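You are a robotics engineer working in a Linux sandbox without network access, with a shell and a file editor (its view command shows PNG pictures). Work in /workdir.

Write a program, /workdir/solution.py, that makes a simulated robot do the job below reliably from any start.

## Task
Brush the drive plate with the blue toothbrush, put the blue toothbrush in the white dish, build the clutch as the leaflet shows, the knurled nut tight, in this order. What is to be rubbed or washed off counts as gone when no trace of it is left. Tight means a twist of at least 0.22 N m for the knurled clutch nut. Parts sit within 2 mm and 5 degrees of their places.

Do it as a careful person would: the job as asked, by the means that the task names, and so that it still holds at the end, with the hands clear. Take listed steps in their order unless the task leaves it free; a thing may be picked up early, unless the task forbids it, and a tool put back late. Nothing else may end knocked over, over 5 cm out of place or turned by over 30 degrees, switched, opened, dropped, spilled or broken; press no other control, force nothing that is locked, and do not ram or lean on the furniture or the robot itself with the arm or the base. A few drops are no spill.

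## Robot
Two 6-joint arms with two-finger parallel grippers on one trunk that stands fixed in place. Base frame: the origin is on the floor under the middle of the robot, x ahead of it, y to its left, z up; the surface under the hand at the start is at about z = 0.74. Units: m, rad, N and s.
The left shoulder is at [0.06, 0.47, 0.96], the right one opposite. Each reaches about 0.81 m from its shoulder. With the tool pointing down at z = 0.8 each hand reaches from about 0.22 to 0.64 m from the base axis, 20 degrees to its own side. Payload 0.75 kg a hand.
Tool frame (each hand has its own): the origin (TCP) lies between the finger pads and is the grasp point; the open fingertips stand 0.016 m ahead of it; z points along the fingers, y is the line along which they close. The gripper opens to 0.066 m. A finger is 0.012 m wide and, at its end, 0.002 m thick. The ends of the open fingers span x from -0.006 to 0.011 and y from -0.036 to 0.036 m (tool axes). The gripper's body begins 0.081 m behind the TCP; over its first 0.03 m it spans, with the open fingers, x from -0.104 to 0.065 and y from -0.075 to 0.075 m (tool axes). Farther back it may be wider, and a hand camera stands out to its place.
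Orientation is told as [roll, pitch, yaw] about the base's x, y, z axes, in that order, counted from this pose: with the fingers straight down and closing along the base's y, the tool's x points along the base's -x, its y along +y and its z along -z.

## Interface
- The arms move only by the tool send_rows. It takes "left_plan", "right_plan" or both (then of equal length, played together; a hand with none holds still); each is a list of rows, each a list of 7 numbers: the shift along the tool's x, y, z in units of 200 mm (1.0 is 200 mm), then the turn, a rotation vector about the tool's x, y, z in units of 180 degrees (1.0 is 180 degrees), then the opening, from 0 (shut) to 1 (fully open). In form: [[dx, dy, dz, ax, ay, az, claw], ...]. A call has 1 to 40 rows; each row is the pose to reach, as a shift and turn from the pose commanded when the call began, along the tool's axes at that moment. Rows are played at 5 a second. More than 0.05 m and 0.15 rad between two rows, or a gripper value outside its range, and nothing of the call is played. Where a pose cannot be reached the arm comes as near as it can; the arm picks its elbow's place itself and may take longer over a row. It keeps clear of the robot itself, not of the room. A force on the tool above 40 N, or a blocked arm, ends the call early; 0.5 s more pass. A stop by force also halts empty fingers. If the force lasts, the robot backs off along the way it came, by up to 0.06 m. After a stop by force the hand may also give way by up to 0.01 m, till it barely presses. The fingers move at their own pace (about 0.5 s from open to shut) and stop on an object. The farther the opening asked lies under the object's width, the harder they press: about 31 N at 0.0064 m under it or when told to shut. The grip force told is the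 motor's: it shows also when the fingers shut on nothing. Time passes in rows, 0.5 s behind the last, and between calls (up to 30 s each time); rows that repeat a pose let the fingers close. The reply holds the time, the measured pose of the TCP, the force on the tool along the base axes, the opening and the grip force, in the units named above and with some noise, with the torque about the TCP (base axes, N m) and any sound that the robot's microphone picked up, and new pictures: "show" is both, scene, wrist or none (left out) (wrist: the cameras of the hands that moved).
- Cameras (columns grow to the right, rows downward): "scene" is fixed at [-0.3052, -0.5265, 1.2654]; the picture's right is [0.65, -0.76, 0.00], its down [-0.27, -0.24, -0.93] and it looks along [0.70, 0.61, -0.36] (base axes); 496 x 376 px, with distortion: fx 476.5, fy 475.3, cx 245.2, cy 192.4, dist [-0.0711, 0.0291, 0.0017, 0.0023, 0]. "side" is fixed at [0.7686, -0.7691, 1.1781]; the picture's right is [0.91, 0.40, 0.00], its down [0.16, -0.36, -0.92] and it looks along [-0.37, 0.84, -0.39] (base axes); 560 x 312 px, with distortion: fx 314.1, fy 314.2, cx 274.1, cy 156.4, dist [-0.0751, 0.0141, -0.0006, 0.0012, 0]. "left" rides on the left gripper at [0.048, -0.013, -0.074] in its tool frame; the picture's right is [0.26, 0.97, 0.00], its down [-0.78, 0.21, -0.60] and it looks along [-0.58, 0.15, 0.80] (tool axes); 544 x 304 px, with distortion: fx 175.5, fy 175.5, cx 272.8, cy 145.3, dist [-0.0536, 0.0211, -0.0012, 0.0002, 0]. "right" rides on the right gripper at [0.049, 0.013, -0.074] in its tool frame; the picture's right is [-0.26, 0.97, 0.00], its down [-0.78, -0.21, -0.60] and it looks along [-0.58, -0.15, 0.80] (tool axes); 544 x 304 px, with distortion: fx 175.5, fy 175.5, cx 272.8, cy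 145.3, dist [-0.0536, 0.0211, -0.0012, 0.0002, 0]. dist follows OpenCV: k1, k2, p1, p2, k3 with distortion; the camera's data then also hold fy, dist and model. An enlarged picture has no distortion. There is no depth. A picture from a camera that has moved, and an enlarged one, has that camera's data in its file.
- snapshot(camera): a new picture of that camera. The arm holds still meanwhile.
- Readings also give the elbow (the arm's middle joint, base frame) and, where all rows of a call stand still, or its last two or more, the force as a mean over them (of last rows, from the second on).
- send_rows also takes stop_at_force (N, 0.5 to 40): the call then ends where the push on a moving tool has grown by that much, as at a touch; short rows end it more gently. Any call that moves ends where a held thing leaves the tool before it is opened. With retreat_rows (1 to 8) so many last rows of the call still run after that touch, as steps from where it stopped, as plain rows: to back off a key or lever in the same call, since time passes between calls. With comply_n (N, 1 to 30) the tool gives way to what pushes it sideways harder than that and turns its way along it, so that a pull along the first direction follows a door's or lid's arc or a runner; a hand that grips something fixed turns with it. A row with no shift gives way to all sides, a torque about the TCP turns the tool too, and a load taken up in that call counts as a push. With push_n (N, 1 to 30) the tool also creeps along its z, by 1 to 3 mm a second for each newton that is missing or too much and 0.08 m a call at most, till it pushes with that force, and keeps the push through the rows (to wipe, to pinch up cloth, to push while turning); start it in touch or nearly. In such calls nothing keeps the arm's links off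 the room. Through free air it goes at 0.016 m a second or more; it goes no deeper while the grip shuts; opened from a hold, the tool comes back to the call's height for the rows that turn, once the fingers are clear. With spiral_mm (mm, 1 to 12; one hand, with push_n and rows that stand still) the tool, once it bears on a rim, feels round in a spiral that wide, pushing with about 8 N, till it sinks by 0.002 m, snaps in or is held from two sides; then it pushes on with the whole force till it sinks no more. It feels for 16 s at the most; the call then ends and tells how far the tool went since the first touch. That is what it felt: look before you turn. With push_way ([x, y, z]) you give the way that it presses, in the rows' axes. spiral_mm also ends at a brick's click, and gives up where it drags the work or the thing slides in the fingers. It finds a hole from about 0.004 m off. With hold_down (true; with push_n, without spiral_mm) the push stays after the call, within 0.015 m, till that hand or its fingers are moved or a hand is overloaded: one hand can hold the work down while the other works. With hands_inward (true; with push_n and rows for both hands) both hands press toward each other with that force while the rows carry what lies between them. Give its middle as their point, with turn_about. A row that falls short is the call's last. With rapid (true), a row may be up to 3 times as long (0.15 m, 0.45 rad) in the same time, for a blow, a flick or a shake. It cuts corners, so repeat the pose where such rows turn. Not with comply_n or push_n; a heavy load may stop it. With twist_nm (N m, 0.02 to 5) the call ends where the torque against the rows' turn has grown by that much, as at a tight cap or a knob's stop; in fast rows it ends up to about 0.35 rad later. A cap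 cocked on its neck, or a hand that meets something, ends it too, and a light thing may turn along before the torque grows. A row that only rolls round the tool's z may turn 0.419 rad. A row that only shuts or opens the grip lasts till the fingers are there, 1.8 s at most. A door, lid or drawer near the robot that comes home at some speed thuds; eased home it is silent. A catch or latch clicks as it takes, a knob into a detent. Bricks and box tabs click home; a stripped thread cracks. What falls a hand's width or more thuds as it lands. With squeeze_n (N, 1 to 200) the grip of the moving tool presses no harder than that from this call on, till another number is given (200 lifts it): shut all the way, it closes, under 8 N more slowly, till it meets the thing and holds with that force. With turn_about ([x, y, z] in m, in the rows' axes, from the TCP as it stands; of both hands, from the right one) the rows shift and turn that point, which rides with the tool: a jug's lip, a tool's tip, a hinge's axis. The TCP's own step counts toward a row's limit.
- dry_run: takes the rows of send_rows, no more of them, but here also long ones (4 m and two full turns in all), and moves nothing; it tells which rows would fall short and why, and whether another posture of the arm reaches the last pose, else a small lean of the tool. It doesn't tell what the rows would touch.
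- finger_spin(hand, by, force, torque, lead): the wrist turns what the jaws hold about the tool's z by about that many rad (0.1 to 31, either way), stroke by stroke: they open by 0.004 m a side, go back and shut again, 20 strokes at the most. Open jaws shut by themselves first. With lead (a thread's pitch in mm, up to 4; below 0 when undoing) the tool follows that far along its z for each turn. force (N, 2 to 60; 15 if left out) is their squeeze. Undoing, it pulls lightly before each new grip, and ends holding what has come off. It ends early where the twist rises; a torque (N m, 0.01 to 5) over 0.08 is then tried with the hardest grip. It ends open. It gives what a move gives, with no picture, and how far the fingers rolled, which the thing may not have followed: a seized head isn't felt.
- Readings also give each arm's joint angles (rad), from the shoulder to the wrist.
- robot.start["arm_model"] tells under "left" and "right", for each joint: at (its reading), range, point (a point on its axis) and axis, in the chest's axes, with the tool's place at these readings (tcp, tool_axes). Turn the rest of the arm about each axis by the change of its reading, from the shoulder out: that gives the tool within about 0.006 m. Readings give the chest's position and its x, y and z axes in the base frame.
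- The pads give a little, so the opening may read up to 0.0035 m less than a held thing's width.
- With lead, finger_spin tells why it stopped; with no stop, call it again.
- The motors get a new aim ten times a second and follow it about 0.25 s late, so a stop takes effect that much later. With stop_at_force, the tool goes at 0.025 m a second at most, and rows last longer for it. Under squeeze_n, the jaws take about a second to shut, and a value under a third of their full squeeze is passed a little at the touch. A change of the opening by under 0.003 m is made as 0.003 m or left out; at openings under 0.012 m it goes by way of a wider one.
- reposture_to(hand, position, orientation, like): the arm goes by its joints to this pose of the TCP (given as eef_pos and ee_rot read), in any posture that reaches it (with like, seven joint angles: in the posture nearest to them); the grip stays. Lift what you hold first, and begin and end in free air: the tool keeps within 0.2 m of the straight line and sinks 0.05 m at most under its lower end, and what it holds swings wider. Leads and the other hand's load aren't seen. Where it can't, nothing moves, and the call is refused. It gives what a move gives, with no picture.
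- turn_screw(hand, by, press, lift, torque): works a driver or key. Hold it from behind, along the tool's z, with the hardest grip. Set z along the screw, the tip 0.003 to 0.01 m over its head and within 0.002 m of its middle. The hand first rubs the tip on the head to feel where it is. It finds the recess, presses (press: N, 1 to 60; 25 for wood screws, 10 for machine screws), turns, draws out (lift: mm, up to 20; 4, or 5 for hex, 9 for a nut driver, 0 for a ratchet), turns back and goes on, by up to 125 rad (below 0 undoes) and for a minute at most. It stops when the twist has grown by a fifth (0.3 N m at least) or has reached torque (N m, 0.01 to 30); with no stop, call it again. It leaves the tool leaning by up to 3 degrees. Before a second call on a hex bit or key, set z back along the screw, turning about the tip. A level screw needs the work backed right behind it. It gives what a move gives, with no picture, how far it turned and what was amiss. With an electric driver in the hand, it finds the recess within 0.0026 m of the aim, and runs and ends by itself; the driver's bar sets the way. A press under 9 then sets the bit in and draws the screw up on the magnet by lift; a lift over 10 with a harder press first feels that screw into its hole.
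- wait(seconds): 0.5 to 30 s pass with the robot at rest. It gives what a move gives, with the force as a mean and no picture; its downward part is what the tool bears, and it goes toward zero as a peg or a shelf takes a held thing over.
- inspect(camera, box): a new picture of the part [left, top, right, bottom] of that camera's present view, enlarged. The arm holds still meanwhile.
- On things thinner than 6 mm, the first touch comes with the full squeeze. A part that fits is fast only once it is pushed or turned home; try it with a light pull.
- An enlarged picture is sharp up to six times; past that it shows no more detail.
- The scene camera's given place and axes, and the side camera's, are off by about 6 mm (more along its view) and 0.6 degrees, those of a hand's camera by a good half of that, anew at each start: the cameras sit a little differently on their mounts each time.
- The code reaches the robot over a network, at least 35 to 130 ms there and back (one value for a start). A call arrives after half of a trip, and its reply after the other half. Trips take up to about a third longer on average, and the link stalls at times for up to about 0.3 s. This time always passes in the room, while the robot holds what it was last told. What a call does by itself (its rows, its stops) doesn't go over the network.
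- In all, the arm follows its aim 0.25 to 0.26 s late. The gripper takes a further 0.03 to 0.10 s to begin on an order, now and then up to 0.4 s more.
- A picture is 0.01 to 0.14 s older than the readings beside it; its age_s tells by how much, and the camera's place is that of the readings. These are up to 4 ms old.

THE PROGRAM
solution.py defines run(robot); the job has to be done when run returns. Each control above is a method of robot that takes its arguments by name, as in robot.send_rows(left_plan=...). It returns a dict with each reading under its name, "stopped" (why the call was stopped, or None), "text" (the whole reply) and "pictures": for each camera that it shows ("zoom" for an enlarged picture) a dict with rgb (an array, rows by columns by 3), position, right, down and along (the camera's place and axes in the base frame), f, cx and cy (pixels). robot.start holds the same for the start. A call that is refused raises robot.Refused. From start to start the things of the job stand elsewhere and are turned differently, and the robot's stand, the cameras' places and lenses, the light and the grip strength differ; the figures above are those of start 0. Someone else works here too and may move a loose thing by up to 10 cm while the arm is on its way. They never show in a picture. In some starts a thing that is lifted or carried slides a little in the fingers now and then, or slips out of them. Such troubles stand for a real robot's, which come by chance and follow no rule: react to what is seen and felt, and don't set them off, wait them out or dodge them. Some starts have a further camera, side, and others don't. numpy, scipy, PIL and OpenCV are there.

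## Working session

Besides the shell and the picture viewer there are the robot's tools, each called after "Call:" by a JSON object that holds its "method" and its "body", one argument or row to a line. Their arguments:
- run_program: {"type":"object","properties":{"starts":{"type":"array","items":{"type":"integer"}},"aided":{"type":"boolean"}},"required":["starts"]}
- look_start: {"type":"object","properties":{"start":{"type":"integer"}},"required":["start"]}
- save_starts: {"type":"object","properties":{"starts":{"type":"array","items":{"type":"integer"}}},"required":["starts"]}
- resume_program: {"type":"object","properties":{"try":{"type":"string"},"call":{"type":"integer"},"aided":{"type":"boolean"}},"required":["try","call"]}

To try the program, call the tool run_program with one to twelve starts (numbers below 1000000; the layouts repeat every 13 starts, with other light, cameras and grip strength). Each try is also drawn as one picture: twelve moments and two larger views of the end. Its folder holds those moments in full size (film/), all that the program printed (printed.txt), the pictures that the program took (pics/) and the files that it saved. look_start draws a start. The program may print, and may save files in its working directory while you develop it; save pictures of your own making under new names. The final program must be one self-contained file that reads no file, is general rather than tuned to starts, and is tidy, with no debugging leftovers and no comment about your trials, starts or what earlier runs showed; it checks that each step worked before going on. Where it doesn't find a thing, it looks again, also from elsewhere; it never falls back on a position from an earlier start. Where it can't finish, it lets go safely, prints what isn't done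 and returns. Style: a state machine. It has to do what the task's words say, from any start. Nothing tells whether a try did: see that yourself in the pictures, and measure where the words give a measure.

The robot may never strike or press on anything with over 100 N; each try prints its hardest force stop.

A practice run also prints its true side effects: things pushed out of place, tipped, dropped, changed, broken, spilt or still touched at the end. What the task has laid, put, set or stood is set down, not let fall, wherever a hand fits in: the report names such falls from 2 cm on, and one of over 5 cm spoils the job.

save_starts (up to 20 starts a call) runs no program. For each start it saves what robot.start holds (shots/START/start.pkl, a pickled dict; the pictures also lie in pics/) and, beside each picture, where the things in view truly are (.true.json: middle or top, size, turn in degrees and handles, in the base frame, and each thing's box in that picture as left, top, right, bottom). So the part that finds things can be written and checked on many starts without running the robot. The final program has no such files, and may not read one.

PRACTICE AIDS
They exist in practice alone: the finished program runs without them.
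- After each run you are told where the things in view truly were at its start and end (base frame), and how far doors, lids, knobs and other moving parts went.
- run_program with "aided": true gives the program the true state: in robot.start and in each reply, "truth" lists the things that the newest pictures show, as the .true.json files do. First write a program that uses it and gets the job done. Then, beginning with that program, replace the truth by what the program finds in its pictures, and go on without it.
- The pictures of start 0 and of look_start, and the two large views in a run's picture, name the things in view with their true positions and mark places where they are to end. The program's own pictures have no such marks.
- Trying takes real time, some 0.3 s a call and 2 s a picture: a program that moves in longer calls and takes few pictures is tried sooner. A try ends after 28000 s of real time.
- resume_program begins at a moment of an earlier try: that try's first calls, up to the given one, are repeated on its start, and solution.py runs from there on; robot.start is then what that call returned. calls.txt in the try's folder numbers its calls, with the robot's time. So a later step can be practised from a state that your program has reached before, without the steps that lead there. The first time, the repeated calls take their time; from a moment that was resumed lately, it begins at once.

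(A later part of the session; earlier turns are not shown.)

```bash
cd /workdir && cat src/c_shape.py; cat mock.py mockall.sh exp/dev3.py lg.sh lb.sh ed.py mk.py
```

```text
# ----------------------------------------------------------------------------- shapes

class Shape:
    """The edges and the solid bulk of a part. It is built in mm and used in m."""

    def __init__(self, period=0.0):
        self.period = period            # turn after which it looks the same; 0 if round
        self.rows = np.zeros((0, 11))   # point, tangent, side it is seen from, weight, plain side
        self.walls = []                 # radius, bottom, top: outlines that follow the eye
        self.solids = []                # bore, radius, bottom, top
        self.blocks = []                # lowest and highest corner

    def add(self, points, tangents, side=(0, 0, 0), weight=1.0, plain=0):
        points = np.asarray(points, float) * MM
        columns = [np.broadcast_to(c, points.shape) for c in (points, tangents, side)]
        columns.append(np.tile([weight, plain], (len(points), 1)))
        self.rows = np.r_[self.rows, np.hstack(columns)]

    def ring(self, radius, z, count, side=0, centre=(0, 0, 0), gaps=None, weight=1.0, plain=0):
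        """A circle. side: +1 if seen only from outside, -1 if only from across its middle.
        gaps: (number, first angle, width) of the stretches left out.
        plain: +1 if the picture is plain just outside of it, -1 if just inside."""
        angle = (np.arange(count) + 0.5) * 2 * np.pi / count
        if gaps:
            angle = angle[np.abs(wrap(angle - gaps[1], 2 * np.pi / gaps[0])) * radius > gaps[2] / 2]
        self.add(polar(radius, angle, z) + centre, polar(1, angle + np.pi / 2),
                 side * polar(1, angle), weight, plain)

    def line(self, start, end, count, side=(0, 0, 0), turns=(0.0,), weight=1.0, plain=0):
        start, end = np.array(start, float), np.array(end, float)
        points = start + np.outer((np.arange(count) + 0.5) / count, end - start)
        for turn in turns:
            R = rot(UP * turn)
            self.add(points @ R.T, R @ unit(end - start), R @ np.array(side, float), weight, plain)

    def body(self, bore, radius, bottom, top, wall=0):
        self.solids.append(np.array([bore, radius, bottom, top]) * MM)
        if wall:
            self.walls.append((radius * MM, bottom * MM, top * MM, wall))

    def block(self, low, high):
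        self.blocks.append(np.array([low, high]) * MM)

    def distance(self, points):
        """How far each point is from the bulk; below 0 inside."""
        radius, z = np.hypot(points[:, 0], points[:, 1]), points[:, 2]
        beyond = [np.c_[radius - outer, bore - radius if bore else -z, np.maximum(z - top, bottom - z)]
                  for bore, outer, bottom, top in self.solids]
        beyond = np.array(beyond + [np.maximum(low - points, points - high) for low, high in self.blocks])
        return np.min(np.linalg.norm(beyond.clip(0), axis=2) + beyond.max(2).clip(None, 0), 0)

    def hull(self):
        """Points on the rims and edges of the bulk, and on its axis."""
        rims = [np.vstack([polar(radius, spokes(16), z), UP * z])
                for _, radius, *levels in self.solids for z in levels]
        for low, high in self.blocks:
            ticks = [np.linspace(a, b, 2 + int((b - a) / 0.015)) for a, b in zip(low, high)]
            rims.append(np.stack(np.meshgrid(*ticks), -1).reshape(-1, 3))
        return np.vstack(rims)

    def edges(self, eye):
        """The edges' points, tangents, weights (0 where hidden from the eye) and plain sides."""
        rows = [self.rows]
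        for radius, bottom, top, count in self.walls:
            across = np.arccos(min(1.0, radius / max(length(eye[:2]), 1e-6)))
            steep = across < 0.3
            for sign in (-1, 1):
                z = bottom + (top - bottom) * (np.arange(count) + 0.5) / count
                wall = np.zeros((count, 11))
                wall[:, :3] = polar(radius, np.arctan2(eye[1], eye[0]) + sign * across, z)
                wall[:, 5], wall[:, 9] = 1.0, 0.0 if steep else 1.0
                rows.append(wall)
        rows = np.vstack(rows)
        points = rows[:, :3]
        shown = (np.sum((eye - points) * rows[:, 6:9], 1) >= 0) & ~self.hides(points, eye)
        return points, rows[:, 3:6], rows[:, 9] * shown, rows[:, 10]

    def hides(self, points, eye, grown=-0.25 * MM):
        """Whether the bulk stands between each point and the eye."""
        ray = eye - points
        ray[:, 2] = np.where(np.abs(ray[:, 2]) < 1e-9, 1e-9, ray[:, 2])
        nearest = -np.sum(points[:, :2] * ray[:, :2], 1) / (np.sum(ray[:, :2] ** 2, 1) + 1e-12)
        hidden = np.zeros(len(points), bool)

        def radius_at(t):
            return np.linalg.norm(points[:, :2] + t[:, None] * ray[:, :2], axis=1)

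        for bore, radius, bottom, top in self.solids:
            a = (bottom - grown - points[:, 2]) / ray[:, 2]
            b = (top + grown - points[:, 2]) / ray[:, 2]
            enter, leave = np.maximum(np.minimum(a, b), 0), np.minimum(np.maximum(a, b), 1)
            hidden |= ((enter < leave) & (radius_at(np.clip(nearest, enter, leave)) < radius + grown)
                       & (np.maximum(radius_at(enter), radius_at(leave)) > bore - grown))
        return hidden


def spokes(count, first=0.0):
    return first + np.arange(count) * 2 * np.pi / count

"""kinematic stand-in (blank pictures, faked detection): python3 mock.py layout"""
import sys,pickle,json,os,copy,numpy as np,cv2
from scipy.spatial.transform import Rotation as Ro
FD=np.diag([-1.,1,-1])
JIGS={0:(.52,.22),1:(.62,.07),2:(.47,.17),3:(.57,.12),4:(.47,.17),5:(.52,.22),6:(.47,.12),7:(.52,.12),8:(.52,.12),9:(.52,.12),10:(.47,.12),11:(.52,.17),12:(.52,.22)}
class Refused(Exception): pass
def frames():
    f=sys._getframe()
    while f: yield f; f=f.f_back
class Mock:
    Refused=Refused
    def __init__(s,lay):
        s.start=pickle.load(open(f'/workdir/shots/{lay}/start.pkl','rb')); th={}
        for c in s.start['pictures']:
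            for t in json.load(open(f'/workdir/shots/{lay}/pics/000_{c}.true.json'))['things']: th[(t['name'],str(t.get('centre')))]=t
        s.truth=list(th.values()); s.r={k:v for k,v in s.start.items() if k!='pictures'}; s.T={}; s.M={}; s.calls=0; s.pics=0
        for h in('left','right'):
            T=np.eye(4); T[:3,3]=s.r[h+'_eef_pos']; T[:3,:3]=Ro.from_euler('xyz',s.r[h+'_ee_rot']).as_matrix()@FD; s.T[h]=T
            p=s.start['pictures'][h]; C=np.eye(4); C[:3,3]=p['position']; C[:3,:3]=np.c_[p['right'],p['down'],p['along']]; s.M[h]=np.linalg.inv(T)@C
    def reply(s,**k):
        for h,T in s.T.items(): s.r[h+'_eef_pos']=T[:3,3].copy(); s.r[h+'_ee_rot']=Ro.from_matrix(T[:3,:3]@FD).as_euler('xyz')
        s.calls+=1; s.r['time']+=.15; s.r['text']=''; s.r['stopped']=None; return dict(s.r,**k)
    def send_rows(s,left_plan=None,right_plan=None,**o):
        for h,plan in(('left',left_plan),('right',right_plan)):
            if plan is None: continue
            assert 1<=len(plan)<=40; last=np.eye(4)
            for row in plan:
                D=np.eye(4); D[:3,3]=np.array(row[:3])*.2; D[:3,:3]=Ro.from_rotvec(np.array(row[3:6])*np.pi).as_matrix(); d=np.linalg.inv(last)@D; last=D
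                rv=Ro.from_matrix(d[:3,:3]).as_rotvec(); a=np.linalg.norm(rv); t=np.linalg.norm(d[:3,3]); k=3 if o.get('rapid') else 1
                if t>.05*k or not 0<=row[6]<=1 or (a>.15*k and not(a<.419 and np.linalg.norm(rv[:2])<1e-3 and t<1e-3)): raise Refused('row %.3f %s'%(t,rv))
            s.T[h]=s.T[h]@last; s.r[h+'_width']=row[6]*.066 if row[6]>0 else s.closed(h); n=len(plan)
        s.r['time']+=.2*n+.5; r=s.reply()
        for f in frames():
            if f.f_code.co_name=='rub' and 'lag' in f.f_locals and f.f_locals['height']<0 and 'sides' in f.f_locals and f.f_locals['rubbed']<.55:
                a=-.007/.6; R=Ro.from_rotvec([0,0,a]).as_matrix(); c=np.array([.06,-.47,0]); r['right_eef_pos']=c+R@(r['right_eef_pos']-c); r['right_ee_rot']=Ro.from_matrix(R@s.T['right'][:3,:3]@FD).as_euler('xyz')
            if f.f_code.co_name=='tighten' and 'twist_nm' in o and f.f_locals['self'].turned>37: r['text']='the torque grew; commanded pose is now'
        return r
    def closed(s,h):
        for f in frames():
            if f.f_code.co_name=='take' and 'grip' in f.f_locals: s.__dict__[h]=f.f_locals['grip'].width
        return s.__dict__[h]
    def wait(s,seconds): s.r['time']+=seconds; return s.reply()
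    def pic(s,cam,box=None):
        p=dict(s.start['pictures'][cam]); s.pics+=1
        if cam in s.T:
            C=s.T[cam]@s.M[cam]; p.update(position=C[:3,3],right=C[:3,0],down=C[:3,1],along=C[:3,2],rgb=np.full_like(p['rgb'],90))
        if box is not None:
            z=p['rgb'].shape[1]/(box[2]-box[0]); p.update(f=p['f']*z,cx=(p['cx']-box[0])*z,cy=(p['cy']-box[1])*z)
        return p
    def snapshot(s,camera): return s.reply(pictures={camera:s.pic(camera)})
    def inspect(s,camera,box): return s.reply(pictures={'zoom':s.pic(camera,box)})
def fakes(G,m,lay):
    globals().update({k:v for k,v in G.items() if k not in('print','run','__name__')})
    def fake(view,shape,T,spread,others=()):
        f=Fit(T,.9,100,np.eye(6)*1e6); f.score=.5; return f
    class FakeChart:
        def __init__(s,*a): pass
        def things(s,kind,world):
            out=[]
            if kind is JIG: out=[Thing(JIG,flat(*JIGS[lay],TABLE))]
            if kind is LEAFLET: out=[Thing(LEAFLET,flat(JIGS[lay][0]+.19,JIGS[lay][1],TABLE)@pose(axes=rot([0,.436,0])))]
            for t in m.truth:
                if t['name']==NAMES.get(kind):
                    c=t.get('centre',t.get('top')); z=TABLE+REST*(kind in DISCS); th=Thing(kind,flat(c[0],c[1],z,t['yaw']*DEG+(np.pi/2 if kind is DISH else 0)),z); out.append(th)
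                    if kind in DISCS: th.rest=Thing(DISC_REST,flat(c[0],c[1],TABLE,t['yaw']*DEG))
            if kind is SPRING: out+=[Thing(SPRING,flat(.3+.05*k,.6,TABLE)) for k in range(7-len(out))]
            return [t for t in out if world.vacancy(kind,t.T[:2,3])>0]
    G['locate']=fake; G['Chart']=FakeChart; G['browning']=lambda v,T:np.zeros(16); G['refine']=lambda shape,T,*a,**k:fake(0,0,T,0); G['BaseHand'].learn_mount=lambda s,l:True; G['Hand'].keep=lambda *a,**k:None
    init=Arm.__init__
    def still(s,*a): init(s,*a); s.lag*=0
    Arm.__init__=still; Arm.learn=lambda s,t:None
if __name__=='__main__':
    lay=int(sys.argv[1]); src=open('/workdir/solution.py').read(); d=f'/tmp/mock/{lay}'; os.makedirs(d,exist_ok=True); os.chdir(d); G={}; exec(compile(src,'/workdir/solution.py','exec'),G)
    m=Mock(lay); fakes(G,m,lay); G['run'](m); print(lay,'time %.0f'%m.r['time'],'calls',m.calls,'pics',m.pics,open('out.txt').read().strip().split('\n')[-1])
python3 mk.py exp/dev3.py
for l in ${@:-0 1 2 3 4 5 6 7 8 9 10 11 12}; do echo $l; done | xargs -P 2 -I{} sh -c 'timeout 500 python3 mock.py {} > /tmp/mock_{}.log 2>&1'
for l in ${@:-0 1 2 3 4 5 6 7 8 9 10 11 12}; do tail -n 1 /tmp/mock_$l.log; grep -E 'turns|Trouble|shiftplan.*lean|== (turn_pl|put_down)|grip.* w(19|20|23|24)' /tmp/mock/$l/out.txt | sed -E 's/ +/ /g; s/cost [0-9.]+//; s/ (grip|shiftplan)//; s/s0\././g' | uniq | tr '\n' ';' | cut -c1-560; grep -oE ' cost [0-9.inf]+' /tmp/mock/$l/out.txt | awk '{printf "%s ",$2}'; echo; done

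import re, pickle, time, builtins, traceback, sys
np.set_printoptions(precision=2,suppress=True,linewidth=170)
_out=open('out.txt','w')
def print(*a,**k): builtins.print(*a,**k,file=_out,flush=True)
NAMES={FRICTION:'friction disc',STEEL:'steel disc',PLATE:'drive plate',COVER:'spring cover',NUT:'knurled clutch nut',SPRING:'clutch spring',BRUSH:'blue toothbrush',BRUSH_REST:'brush rest',DISH:'brush dish'}
def truth(reply,name):
    t=reply.get('truth',[]); t=t if isinstance(t,list) else t['things']
    return [x for x in t if x['name']==name]
def mm(T): return np.r_[T[:3,3]*1e3,rotvec(T)/DEG]
def desc(arm,T): return 't%2.0f h%4.0f s%.3f'%(tilt_of(T)/DEG,wrap(np.arctan2(-T[0,1],T[1,1])-arm.bearing(T[:3,3]))/DEG,arm.chain.stretch(inv(arm.base)@T))
LOG=[]; MOVES=[]; BaseHand=Hand
class Spy:
    """keeps the truth of the last picture"""
    def __init__(s,r): s.r=r; s.start=r.start; s.last={}; s.Refused=r.Refused
    def inspect(s,**k): s.last=s.r.inspect(**k); return s.last
    def __getattr__(s,n): return getattr(s.r,n)
class Hand(BaseHand):
    def read(self,reply):
        super().read(reply)
        odd=[l for l in reply.get('text','').split('\n') if l and not re.fullmatch(r'stops so far: \d+(, the hardest at \d+ N)?',l) and not l.startswith(('time','left_','right_','chest','left joints','right joints'))]
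        if odd and reply is not self.robot.start: print('   TEXT',' | '.join(odd)[:200])
    def send(s,route,learn=None,**o):
        lag=s.lag.copy(); ok=super().send(route,learn,**o); MOVES.append(dict(hand=s.name,route=np.array(route),q=s.q,side=s.side.copy(),lag=lag,learn=learn,ok=ok,held=s.held and s.held.kind.name,force=s.force,aim=s.aim,t=s.reply['time'],by=sys._getframe(2).f_code.co_name)); return ok
    def keep(s,tag,v,items=(),**more):
        im=v.rgb[:,:,::-1].copy()
        for sh,T,col in items:
            _,px,_,w,_=v.outline(sh,T)
            for u in px[w>0][::2]: cv2.circle(im,tuple(np.round(u*16).astype(int)),10,col,-1,cv2.LINE_AA,4)
        cv2.imwrite('d%03d_%s.jpg'%(len(LOG),tag.replace(' ','')),im)
        LOG.append(dict(tag=tag,hand=s.name,rgb=v.rgb,f=v.f,c=v.centre,told=v.told,q=v.q,width=s.width,M=s.mount,cam=s.camera(v),Ts=[i[1] for i in items],free=np.packbits(v.free),truth=s.robot.last.get('truth'),**more))
    def true(s,kind,T):
        ts=truth(s.robot.last,NAMES.get(kind,'-')); c=move(T,UP*kind.height/2)
        if not ts: return ''
        t=min(ts,key=lambda t:length(np.array(t.get('centre',t.get('top')))-c)); p=np.array(t.get('centre',t.get('top')))
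        return 'T(%d,%d,%d) d%s y%d/%d t%s'%(*np.round((p-UP*TABLE)*1e3),np.round((c-p)*1e3).astype(int),t['yaw'],round(yaw_of(T)/DEG),t.get('tilt'))
    def note(s,what,*a):
        if what in('sight','hold'):
            v,kind,fit,T,*w=a; s.keep(what+'_'+kind.name,v,[(kind.shape,fit.T,(0,255,255))],prior=T,by=sys._getframe(2).f_code.co_name,share=fit.share)
            print('  %d %s %s %.2f %d'%(len(LOG)-1,what,kind.name,fit.share,fit.count),np.round(mm(inv(T)@s.camera(v)@fit.T),1),'w%.1f wide %.2f'%(s.width*1e3,w[0].share) if what=='hold' else '',s.true(kind,s.camera(v)@fit.T))
        elif what=='disc': print('  disc',a[0]*1e3,'yaw %.1f dip %.1f'%(a[1]/DEG,tilt_of(a[2])/DEG),s.force)
        elif what=='rub': print(' %.1f:%.1f/%.0f/%.0fN'%(a[0]*1e3,a[2]*1e3,a[1]*1e3,s.force[2]),end='')
        elif what=='mount': s.keep('mount',a[0],[(a[1],a[2].T,(0,255,255))]); print('  mount %.2f'%a[2].share,step_of(inv(s.told_mount)@inv(a[2].T))[:3]*1e3)
        elif what=='tint': print('  tint',' '.join('%3.0f'%(x*1e3) for x in a[0]))
        else: print('  '+what,*[np.round(np.array(x)*1e3,1) for x in a],s.force,'w%.1f'%(s.width*1e3))
    def take(s,thing,grip):
        print('  grip',s.name,desc(s,thing.T@grip.T),'w%.0f'%(grip.width*1e3),'flush'*grip.flush); super().take(thing,grip)
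class Dev(Job):
    def note(s,trouble):
        if not isinstance(trouble,Mishap): print(traceback.format_exc())
    def scan(s,hand,*a,**k):
        shots=super().scan(hand,*a,**k)
        for _,v in shots: hand.keep('survey',v)
        return shots
    def take_stock(s,shots):
        r=super().take_stock(shots); print('  stock',r,' '.join('%s(%d,%d)'%(t.kind.name[:6],*(t.T[:2,3]*1e3)) for t in s.world.things)); return r
def _traced(name):
    f=getattr(Job,name)
    def g(s,*a):
        print('\n=='[name not in('rub','inspect_plate'):],name,'t=%.0f'%max(h.reply['time'] for h in s.hands),'cpu %.0f'%time.process_time(),s.step[0].name if name in('take_part','fit_part') else ''); return f(s,*a)
    setattr(Dev,name,g)
for _n in 'clear_jig recover give_up finish calibrate_left calibrate_right survey take_brush turn_plate rub inspect_plate stow take_part fit_part check_seat tighten shift search put_down'.split(): _traced(_n)
_best=Planner.best
def _b(s,*a):
    r=_best(s,*a)
    if sys._getframe(1).f_code.co_name=='take_part': print('  cost %.1f'%r[2],end='')
    return r
Planner.best=_b
_stroke,_turns,_place=Planner.stroke,Planner.turns,Planner.place_for
def _s(s,hand,plate,angle,grasp):
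    T,half,cost=_stroke(s,hand,plate,angle,grasp)
    if T is not None and sys._getframe(1).f_code.co_name=='rub': B=inv(plate.T)@T@inv(grasp); p=move(B,BRISTLES); a=np.arctan2(p[1],p[0]); print('  stroke want %.0f at %.0f r%.0f skew %.0f half %.0f rubcost %.1f'%(wrap(angle)/DEG,a/DEG,length(p[:2])*1e3,wrap(yaw_of(B)-a-np.pi/2,np.pi)/DEG,half*1e3,cost),desc(hand,T))
    return T,half,cost
def _t(s,hand,nut):
    g,a,b=_turns(s,hand,nut); print('  turns tilt %.0f range %.0f'%(tilt_of(g)/DEG,(a-b)/DEG)); return g,a,b
def _p(s,hand,places,rise):
    p=_place(s,hand,places,rise); print('  place',p is not None and desc(hand,p@hand.grasp)); return p
Planner.stroke,Planner.turns,Planner.place_for=_s,_t,_p
def run(robot):
    j=Dev(Spy(robot))
    try: j.run()
    except BaseException: print(traceback.format_exc())
    finally: pickle.dump(dict(log=LOG,moves=MOVES,errors={a.name:a.errors for a in j.hands},start=robot.start),open('log.pkl','wb'))
_shift=Planner.shift
def _sh(s,hand,thing,user,onward):
    t=time.process_time(); g,p,c=_shift(s,hand,thing,user,onward); print('  shiftplan',hand.name,thing.kind.name,'c %.1f'%c,p is not None and ('(%d,%d) lean %.0f'%(*(p[:2,3]*1e3),tilt_of(p)/DEG),desc(hand,p@g.T)),'cpu %.0f'%(time.process_time()-t)); return g,p,c
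Planner.shift=_sh
# lg.sh RUN_START [awk filter]
cut -c1-${W:-170} runs/$1/out.txt | sed -E "s/ *TEXT stops so far: [0-9]+$//" | grep -v '^$' | sed -E 's/ +/ /g; s/\[ /[/g; s/\[0\. 0\. 0\.\] //g; s/-0\. /0 /g; s/([^0-9])0\./\1./g'
# lb.sh RUN [from pattern] : compact build log
W=${W:-150} sh lg.sh $1 | sed -n "/${2:-== stow}/,\$p" | sed -E 's/ (friction|steel) disc/ \1/; s/drive plate/plate/; s/ cpu [0-9]+//; s/ wide [0-9.]+//; s/the commanded pose is now the measured one//'
import re
def sub(f,a,b,n=1):
    s=open('src/'+f).read(); assert s.count(a)>=1,(f,a); assert n!=1 or s.count(a)==1,(f,a,s.count(a)); open('src/'+f,'w').write(s.replace(a,b))
def between(f,a,b,new):
    s=open('src/'+f).read(); i=s.index(a); j=s.index(b,i+1) if b else len(s); open('src/'+f,'w').write(s[:i]+new+s[j:])
"""mk.py exp/x.py : solution.py = src modules + that file"""
import sys,glob
mods=sorted(glob.glob('/workdir/src/[a-z]_*.py'))
open('/workdir/solution.py','w').write(''.join(open(f).read() for f in mods+sys.argv[1:]))
```

```bash
cd /workdir && cat src/i_b_chart.py src/e_view.py; cat w1.py; nproc; free -g
```

```text
# ----------------------------------------------------------------------------- finding things

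def ramp(value, low, high):
    return np.clip((value - low) / (high - low), 0, 1).astype(np.float32)


class Chart:
    """The table from above, put together from pictures as it looks at one height."""

    CELL = 1.5 * MM
    GRID = np.stack(np.meshgrid(np.arange(0.15, 0.88, CELL), np.arange(-0.55, 0.8, CELL), indexing="ij"), -1)

    def __init__(self, shots, height):
        ground = np.dstack([self.GRID, np.full(self.GRID.shape[:2], TABLE + height)])
        total, weight = np.zeros(ground.shape), np.zeros(ground.shape[:2])
        for hand, view in shots:
            points = move(inv(hand.camera(view)), ground)
            pixels = view.pixels(points)
            seen = view.open_at(pixels) & (points[..., 2] > 0.05)
            colour = np.log(view.sample(pixels, view.rgb).astype(np.float32) + 6)
            if not seen.any():
                continue
            share = seen * (0.3 / np.linalg.norm(points, axis=2)) ** 4
            total = total + (colour - np.median(colour[share > 0.2 * share.max()], 0)) * share[..., None]
            weight = weight + share
        image = (total / (weight[..., None] + 1e-9)).astype(np.float32)
        red, green, blue = np.moveaxis(image, 2, 0)
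        self.white = ramp(image.min(2), 0.25, 0.45)
        self.slate = ramp(blue - red, 0.15, 0.4)
        self.blue = ramp(blue - green, 0.25, 0.5)
        self.green = ramp(green - np.maximum(red, blue), 0.1, 0.35)
        self.orange = ramp(red - blue, 0.35, 0.65)
        slope = (cv2.Sobel(image, cv2.CV_32F, 0, 1) + 1j * cv2.Sobel(image, cv2.CV_32F, 1, 0)) / 8
        whole = cv2.erode((weight > 0).astype(np.uint8), np.ones((3, 3)))
        self.edges = whole * np.sum(slope ** 2, 2) / (np.sum(np.abs(slope) ** 2, 2) + 0.05 ** 2)

    def window(self, reach):
        """The places round a cell, in mm and as complex numbers."""
        ticks = np.arange(-int(reach * MM / self.CELL), int(reach * MM / self.CELL) + 1) * self.CELL / MM
        return ticks[:, None] + 1j * ticks

    @staticmethod
    def mean(layer, weights):
        return cv2.filter2D(layer.astype(np.float32), -1, weights.astype(np.float32), borderType=cv2.BORDER_CONSTANT)

    def rim(self, radius, width=1.5):
        """How much of a circle of this radius (mm) round each cell is an edge."""
        at = self.window(radius + 3 * width)
        band = np.exp(-0.5 * ((np.abs(at) - radius) / width) ** 2)
        band = band / band.sum() * np.exp(2j * np.angle(at))
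        return (self.mean(self.edges.real, band.real) + self.mean(self.edges.imag, band.imag)).clip(0)

    def ring(self, layer, inner, outer):
        radius = np.abs(self.window(outer))
        inside = (radius >= inner) & (radius <= outer)
        return self.mean(layer, inside / inside.sum())

    def box(self, layer, half, border, yaw):
        """By how much more a box shows of a colour than its border does."""
        at = self.window(np.hypot(*half) + 2 * border) * np.exp(-1j * yaw)
        beyond = np.maximum(np.abs(at.real) - half[0], np.abs(at.imag) - half[1])
        inside, round_it = beyond < 0, (beyond > 3) & (beyond < 3 + border)
        return self.mean(layer, inside / inside.sum() - round_it / round_it.sum())

    def foot(self, yaw):
        """How well the lower edge of the white leaflet runs through each cell."""
        at = self.window(240) * np.exp(-1j * yaw)
        strip = (np.abs(at.real) < 12) & (np.abs(at.imag) < 210)
        return self.mean(self.white, 2 * strip * np.sign(at.real) / strip.sum())

    def likeness(self, kind, yaw):
        """How much each cell looks like the middle of such a thing, from 0 to 1."""
        if kind is JIG:
            return 1.5 * self.ring(self.slate, 50, 80) - 2 * self.ring(np.maximum(self.slate, self.white), 110, 130)
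        if kind is PLATE:
            return np.maximum(self.rim(56.85) - self.rim(48), 1.5 * self.rim(40, 9))
        if kind in DISCS:
            lining = self.ring(self.orange, 34, 46)
            return (np.sqrt(self.rim(49.7) * self.rim(30.5)) - self.rim(40)) * (
                lining if kind is FRICTION else 1 - lining)
        if kind is COVER:
            return np.sqrt(self.rim(46.5) * (self.rim(20.6) + self.rim(14.2)) / 2) - self.rim(35)
        if kind is NUT:
            brass = self.ring(self.orange, 9, 15) - self.ring(self.orange, 23, 29)
            return np.sqrt(self.rim(17.5) * self.rim(6.2)) + 0.3 * brass - self.rim(26)
        if kind is SPRING:
            return self.ring(self.green, 0, 7) - 2 * self.ring(self.green, 18, 26)
        if kind is BRUSH:
            return self.box(self.blue, (93, 6), 9, yaw)
        return self.box(self.white, (116, 46), 15, yaw) if kind is DISH else self.foot(yaw)

    def candidates(self, kind):
        """The likely places of such things, as (likeness, place, yaw)."""
        yaws = {BRUSH: np.arange(-90, 90, 4), DISH: np.arange(-90, 90, 6), LEAFLET: np.arange(-24, 25, 2)}
        yaws = np.array(yaws.get(kind, [0])) * DEG
        maps = np.array([self.likeness(kind, yaw) for yaw in yaws])
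        best, found = maps.max(0), []
        while len(found) < 24 and best.max() > 0.1:
            cell = np.unravel_index(np.argmax(best), best.shape)
            found.append((float(best[cell]), self.GRID[cell], yaws[np.argmax(maps[:, cell[0], cell[1]])]))
            best[np.linalg.norm(self.GRID - self.GRID[cell], axis=2) < kind.radius + 8 * MM] = 0
        return found

    def rest_under(self, place):
        """The wooden rest whose crossbar shows in the bore of a disc, if there is one."""
        at = (self.GRID - place) @ [1, 1j] / MM
        wood, at = self.orange[np.abs(at) < 23], at[np.abs(at) < 23]
        yaws = np.arange(0, 180, 2) * DEG
        bars = [np.abs((at * np.exp(-1j * yaw)).real) < 10 for yaw in yaws]
        contrast = [wood[bar].mean() - wood[~bar].mean() for bar in bars]
        return Thing(DISC_REST, flat(*place, TABLE, yaws[np.argmax(contrast)])) if max(contrast) > 0.15 else None

    def things(self, kind, world):
        """The things of a kind that the chart shows and the world does not hold, the likeliest first."""
        found = [(likeness * world.vacancy(kind, place), place, yaw) for likeness, place, yaw in self.candidates(kind)]
        things = []
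        for likeness, place, yaw in sorted(found, key=lambda item: -item[0]):
            if likeness > STOCK[kind][1]:
                rest = self.rest_under(place) if kind in DISCS else None
                level = TABLE + (REST if rest else 0)
                lean = pose(axes=rot([0, 25 * DEG * (kind is LEAFLET), 0]))
                things.append(Thing(kind, flat(*place, level, yaw) @ lean, level))
                things[-1].rest = rest
        return things


# What is to be found, the plainest first: the height of the chart that shows it, and its least likeness.
STOCK = {JIG: (16 * MM, 0.4), LEAFLET: (4 * MM, 0.5), DISH: (16 * MM, 0.55), BRUSH: (16 * MM, 0.3),
         FRICTION: (16 * MM, 0.22), STEEL: (16 * MM, 0.25), COVER: (4 * MM, 0.25), PLATE: (4 * MM, 0.2),
         NUT: (16 * MM, 0.25), SPRING: (16 * MM, 0.3)}


def browning(view, T):
    """How much browner than the table each sixteenth of the drive plate's face is; nan where hidden."""
    angles = spokes(128, FIRST_SECTOR + np.pi / 128)[:, None]

    def tint(points):
        pixels = view.pixels(move(T, points))
        colour = view.sample(pixels, view.rgb).astype(float)
        hidden = PLATE.shape.hides(points.reshape(-1, 3) + UP * 3 * MM, inv(T)[:3, 3], 2 * MM)
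        in_hole = np.linalg.norm(points[:, :, None, :2] - HOLES[:, :2], axis=3).min(2) < 8.5 * MM
        shown = view.open_at(pixels) & (colour.max(2) < 248) & ~hidden.reshape(in_hole.shape) & ~in_hole
        return np.ma.array(np.log((colour[..., 0] + 3) / (colour[..., 2] + 3)), mask=~shown)

    face = tint(polar(np.arange(28, 54, 2) * MM, angles, FACE)).reshape(16, -1)
    table = np.ma.median(tint(polar(np.arange(68, 84, 2) * MM, angles)))
    return np.where(face.count(1) > 20, np.ma.filled(np.ma.median(face, 1) - table, np.nan), np.nan)


FIRST_SECTOR = -4 * DEG
CLEAN = 0.185               # bare steel is no browner than this

# ----------------------------------------------------------------------------- pictures

class View:
    """An enlarged (pinhole) picture. Poses of things are given in its camera's frame."""

    def __init__(self, picture):
        self.rgb = picture["rgb"]
        self.f, self.centre = picture["f"], np.array([picture["cx"], picture["cy"]])
        axes = np.column_stack([picture["right"], picture["down"], picture["along"]])
        self.told = pose(picture["position"], Rotation.from_matrix(axes).as_matrix())
        self.size = np.array(self.rgb.shape[1::-1])
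        self.smooth = cv2.GaussianBlur(np.sqrt(self.rgb.astype(np.float32) + 4) * 8, (0, 0), 0.7)
        self.free = np.ones(self.rgb.shape[:2], np.uint8)
        self._slopes = {}

    def pixels(self, points):
        return self.centre + self.f * points[..., :2] / np.maximum(points[..., 2:], 1e-4)

    def rays(self, pixels):
        pixels = np.asarray(pixels, float)
        return np.concatenate([(pixels - self.centre) / self.f, np.ones_like(pixels[..., :1])], -1)

    def open_at(self, pixels, border=3):
        inside = np.all((pixels > border) & (pixels < self.size - 1 - border), -1)
        index = np.clip(np.round(pixels), 0, self.size - 1).astype(int)
        return inside & (self.free[index[..., 1], index[..., 0]] > 0)

    def sample(self, pixels, image=None):
        pixels = pixels.astype(np.float32)
        return cv2.remap(self.smooth if image is None else image, pixels[..., 0], pixels[..., 1],
                         cv2.INTER_LINEAR, borderMode=cv2.BORDER_REPLICATE)

    def outline(self, shape, T, others=()):
        """The visible edge points of a shape: points, pixels, normals, weights, plain sides."""
        points, tangents, weight, plain = shape.edges(inv(T)[:3, 3])
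        points, tangents = move(T, points), tangents @ T[:3, :3].T
        pixels = self.pixels(points)
        along = self.pixels(points + 1e-4 * tangents) - pixels
        seen = np.linalg.norm(along, axis=1) * points[:, 2] / (self.f * 1e-4)
        weight = weight * self.open_at(pixels) * np.minimum(1, 1.5 * seen) * (points[:, 2] > 0.02)
        for other, place in others:
            back = inv(place)
            weight = weight * ~other.hides(move(back, points), back[:3, 3], 0.4 * MM)
        return points, pixels, unit(along)[:, ::-1] * [-1, 1], weight, plain

    def edges_across(self, pixels, normals, plain, reach):
        """Offsets along the normals at which the picture has an edge, and their strengths."""
        offsets = np.arange(-reach - 6.5, reach + 6.6, 0.5)
        tangents = normals[:, ::-1] * [1, -1]
        line = pixels[:, None] + offsets[:, None] * normals[:, None]
        profile = sum(self.sample(line + side * tangents[:, None]) for side in (-2, -1, 0, 1, 2)) / 5
        slope = np.linalg.norm(profile[:, 3:] - profile[:, :-3], axis=2) / 1.5
        before, here, after = slope[:, 10:-12], slope[:, 11:-11], slope[:, 12:-10]
        peak = (here > before) & (here >= after)
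        fine = 0.25 * (before - after) / np.minimum(before - 2 * here + after, -1e-6)
        mean = cv2.blur(slope, (7, 1))
        beside = np.where(plain[:, None] > 0, mean[:, 19:-3], mean[:, 3:-19]) * np.abs(plain[:, None])
        return (offsets[12:-13] + 0.25 + np.clip(fine, -0.3, 0.3),
                peak * here ** 2 / (here ** 2 + EDGE_SLOPE ** 2 + (5 * beside) ** 2))

    def slopes(self, blur):
        """For each of eight directions, how strongly an edge runs across it near each pixel."""
        if blur not in self._slopes:
            image = cv2.GaussianBlur(self.smooth, (0, 0), 0.7)
            gx, gy = (cv2.Sobel(image, cv2.CV_32F, *d) / 8 for d in ((1, 0), (0, 1)))
            total = np.sum(gx * gx + gy * gy, 2)
            maps = []
            for angle in np.arange(8) * np.pi / 8:
                across = np.sum((gx * np.cos(angle) + gy * np.sin(angle)) ** 2, 2)
                strength = (2 * across - total).clip(0) / (total + EDGE_SLOPE ** 2)
                strength = np.where(self.free > 0, strength, 0.15).astype(np.float32)
                maps.append(cv2.GaussianBlur(strength, (0, 0), blur)
                            - 0.6 * cv2.GaussianBlur(strength, (0, 0), 4 * blur + 4))
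            self._slopes[blur] = np.array(maps)
        return self._slopes[blur]

    def match(self, shape, T, reach, others=(), blur=1.0):
        """The best score of the shape's outline within reach pixels, and the pose there."""
        _, pixels, normals, weight, _ = self.outline(shape, T, others)
        use = weight > 0
        if use.sum() < 6:
            return -1.0, T
        reach = int(reach)
        maps = np.pad(self.slopes(blur), ((0, 0), (reach, reach), (reach, reach)))
        bins = np.round(np.arctan2(normals[:, 1], normals[:, 0]) * 8 / np.pi).astype(int) % 8
        score = np.zeros((2 * reach + 1, 2 * reach + 1), np.float32)
        for (u, v), k, w in zip(np.round(pixels[use]).astype(int), bins[use], weight[use]):
            score += w * maps[k, v:v + 2 * reach + 1, u:u + 2 * reach + 1]
        v, u = np.unravel_index(np.argmax(score), score.shape)
        middle = np.average(pixels[use], 0, weight[use])
        old, new = unit(self.rays(middle)), unit(self.rays(middle + [u - reach, v - reach]))
        return float(score[v, u] / weight.sum()), pose(axes=rot(np.cross(old, new))) @ T


EDGE_SLOPE = 3.0


class Fit:
    """A fitted pose, with the share of the outline found and the information it carries."""

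    def __init__(self, T, share, count, information):
        self.T, self.share, self.count, self.information = T, share, count, information


def refine(shape, T, sights, spread, reach=6.0, anchor=None):
    """Fit the pose T of a shape to its edges in one or more pictures.

    sights: (view, pose of T's frame in that camera, [(hiding shape, pose in T's frame)]).
    spread: how far the pose may lie from the anchor, along and about the shape's own axes.
    """
    anchor = T if anchor is None else anchor
    prior = np.diag(1 / np.square(spread)) if np.ndim(spread) == 1 else np.linalg.inv(spread)
    widths = [w for w in (reach / 2, reach / 3) if w > 1.6] + [1.6, 1.0, 0.7]
    share = count = 0.0
    information = np.zeros((6, 6))
    for width in widths:
        found = []
        for view, frame, others in sights:
            placed = frame @ T
            points, pixels, normals, weight, plain = view.outline(
                shape, placed, [(s, frame @ P) for s, P in others])
            use = weight > 0
            if not use.any():
                continue
            points, normals = points[use], normals[use]
            push = np.c_[normals, -np.sum(normals * points[:, :2], 1) / points[:, 2]]
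            push = (push * view.f / points[:, 2:]) @ placed[:3, :3]
            jacobian = np.c_[push, np.cross(move(inv(placed), points), push)]
            found.append((jacobian, weight[use],
                          *view.edges_across(pixels[use], normals, plain[use], np.ceil(2.5 * width))))
        if not found:
            return Fit(T, 0.0, 0.0, information)
        jacobian, weight, offsets, strength = (np.concatenate(part) for part in zip(*found))
        step, away = np.zeros(6), step_of(inv(anchor) @ T)
        for _ in range(6):
            miss = offsets - (jacobian @ step)[:, None]
            belief = strength * np.exp(-0.5 * (miss / width) ** 2)
            total = belief.sum(1)
            trust = weight * total / (total + 0.15) / (2 * width) ** 2
            target = np.sum(belief * offsets, 1) / (total + 1e-9)
            information = jacobian.T @ (jacobian * trust[:, None])
            step = np.linalg.solve(information + prior, jacobian.T @ (trust * target) - prior @ away)
        T = T @ nudge(step)
        near = np.max(strength * (np.abs(miss) < 1.0), 1) > 0.3
        count = float(weight @ near)
        share = count / weight.sum()
    return Fit(T, share, count, information)


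def locate(view, shape, T, spread, others=()):
    """Seek a shape round the pose T, as far as the covariance `spread` allows, and fit it."""
    doubt = np.sqrt(np.diag(spread))
    reach = min(110, 3 + 3 * doubt[:2].max() * view.f / T[2, 3])
    span = min(3 * doubt[5], shape.period / 2)
    scales = (0.94, 0.97, 1, 1.03, 1.06) if doubt[2] > 3 * MM else (1,)

    def turned(P, span, step):
        turns = np.linspace(-span, span, 1 + 2 * int(np.ceil(span / step - 0.5))) if span > step / 2 else [0.0]
        return [P @ flat(0, 0, 0, turn) for turn in turns]

    def unturned(P):
        return P @ flat(0, 0, 0, -yaw_of(inv(T) @ P))

    def best(poses, reach):
        return max((view.match(shape, P, reach, others, 1.2) for P in poses), key=lambda found: found[0])[1]

    def fitted(P):
        anchor = T @ flat(0, 0, 0, yaw_of(inv(T) @ P) if span > 10 * DEG else 0)
        return refine(shape, P, [(view, np.eye(4), others)], spread, 6, anchor)

    found = best([P for scale in scales
                  for P in turned(pose(T[:3, 3] * scale, T[:3, :3]), span, max(span / 4, 4 * DEG))], reach)
    if span <= 10 * DEG:
        return fitted(found)
    fit = fitted(best(turned(unturned(found), span, 2.5 * DEG), 5))
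    again = fitted(best(turned(fit.T, min(2 * span, shape.period / 2, 30 * DEG), 1.5 * DEG), 1))
    return again if again.share > fit.share else fit
"""worlds from the truth, for planner studies"""
from lib import *
import pickle,mock,sys,time
np.set_printoptions(precision=1,suppress=True,linewidth=190)
NAMES={FRICTION:'friction disc',STEEL:'steel disc',PLATE:'drive plate',COVER:'spring cover',NUT:'knurled clutch nut',SPRING:'clutch spring',BRUSH:'blue toothbrush',DISH:'brush dish'}
def job(lay):
    m=mock.Mock(lay); j=Job(m); w=j.world; J=mock.JIGS[lay]
    w.add(Thing(JIG,flat(*J,TABLE))); w.add(Thing(LEAFLET,flat(J[0]+.19,J[1],TABLE)@pose(axes=rot([0,.436,0]))))
    for kind,n in NAMES.items():
        for t in m.truth:
            if t['name']==n:
                c=t.get('centre',t.get('top')); z=TABLE+REST*(kind in DISCS); th=Thing(kind,flat(c[0],c[1],z,t['yaw']*DEG+(np.pi/2 if kind is DISH else 0)),z)
                if kind in DISCS: th.rest=Thing(DISC_REST,flat(c[0],c[1],TABLE,t['yaw']*DEG))
                w.add(th)
    w.ground=np.vstack([t.points[:,:2] for t in w.things if t.kind is not LEAFLET])
    w.add(Thing(BRUSH_REST,w.one(BRUSH).T@UNDER_BRUSH)); return j
def draw(j,extra=()):
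    im=np.full((420,520,3),255,np.uint8); P=lambda p:np.round(np.c_[(0.3-p[:,1])*650,(0.78-p[:,0])*650]).astype(np.int32)
    for t in j.world.things: cv2.polylines(im,[cv2.convexHull(P(t.points))],True,(0,0,0))
    cv2.polylines(im,[P(np.array([[.18,-.6],[.18,.6]]))],False,(0,0,255)); cv2.polylines(im,[cv2.convexHull(P(j.world.ground))],True,(200,200,200))
    for p in extra: cv2.polylines(im,[cv2.convexHull(P(p))],True,(255,0,0))
    return im
if __name__=='__main__':
  ims=[]
  for lay in range(13):
    j=job(lay); h=j.right; pl=j.world.one(PLATE); home=h.bearing(pl.middle)-yaw_of(pl.T); print(lay,'dist %.3f'%length((pl.middle-h.chain.shoulder)[:2]))
    for g in grips_for(j.world.one(BRUSH))[::2]:
        t0=time.time(); R=[j.planner.stroke(h,pl,home+a,g.T) for a in spokes(8,np.pi/8)]; print('  ',round(tilt_of(g.T)/DEG),np.array([r[2] for r in R]),"%.1fs"%(time.time()-t0))
    ims.append(draw(j,[move(r[0]@inv(g.T),BRUSH.points) for r in R if r[0] is not None]))
  cv2.imwrite('v/a.png',np.vstack([np.hstack(ims[k:k+4]) for k in (0,4,8)]))
2
               total        used        free      shared  buff/cache   available
Mem:               3           0           3           0           0           3
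Swap:              0           0           0
```

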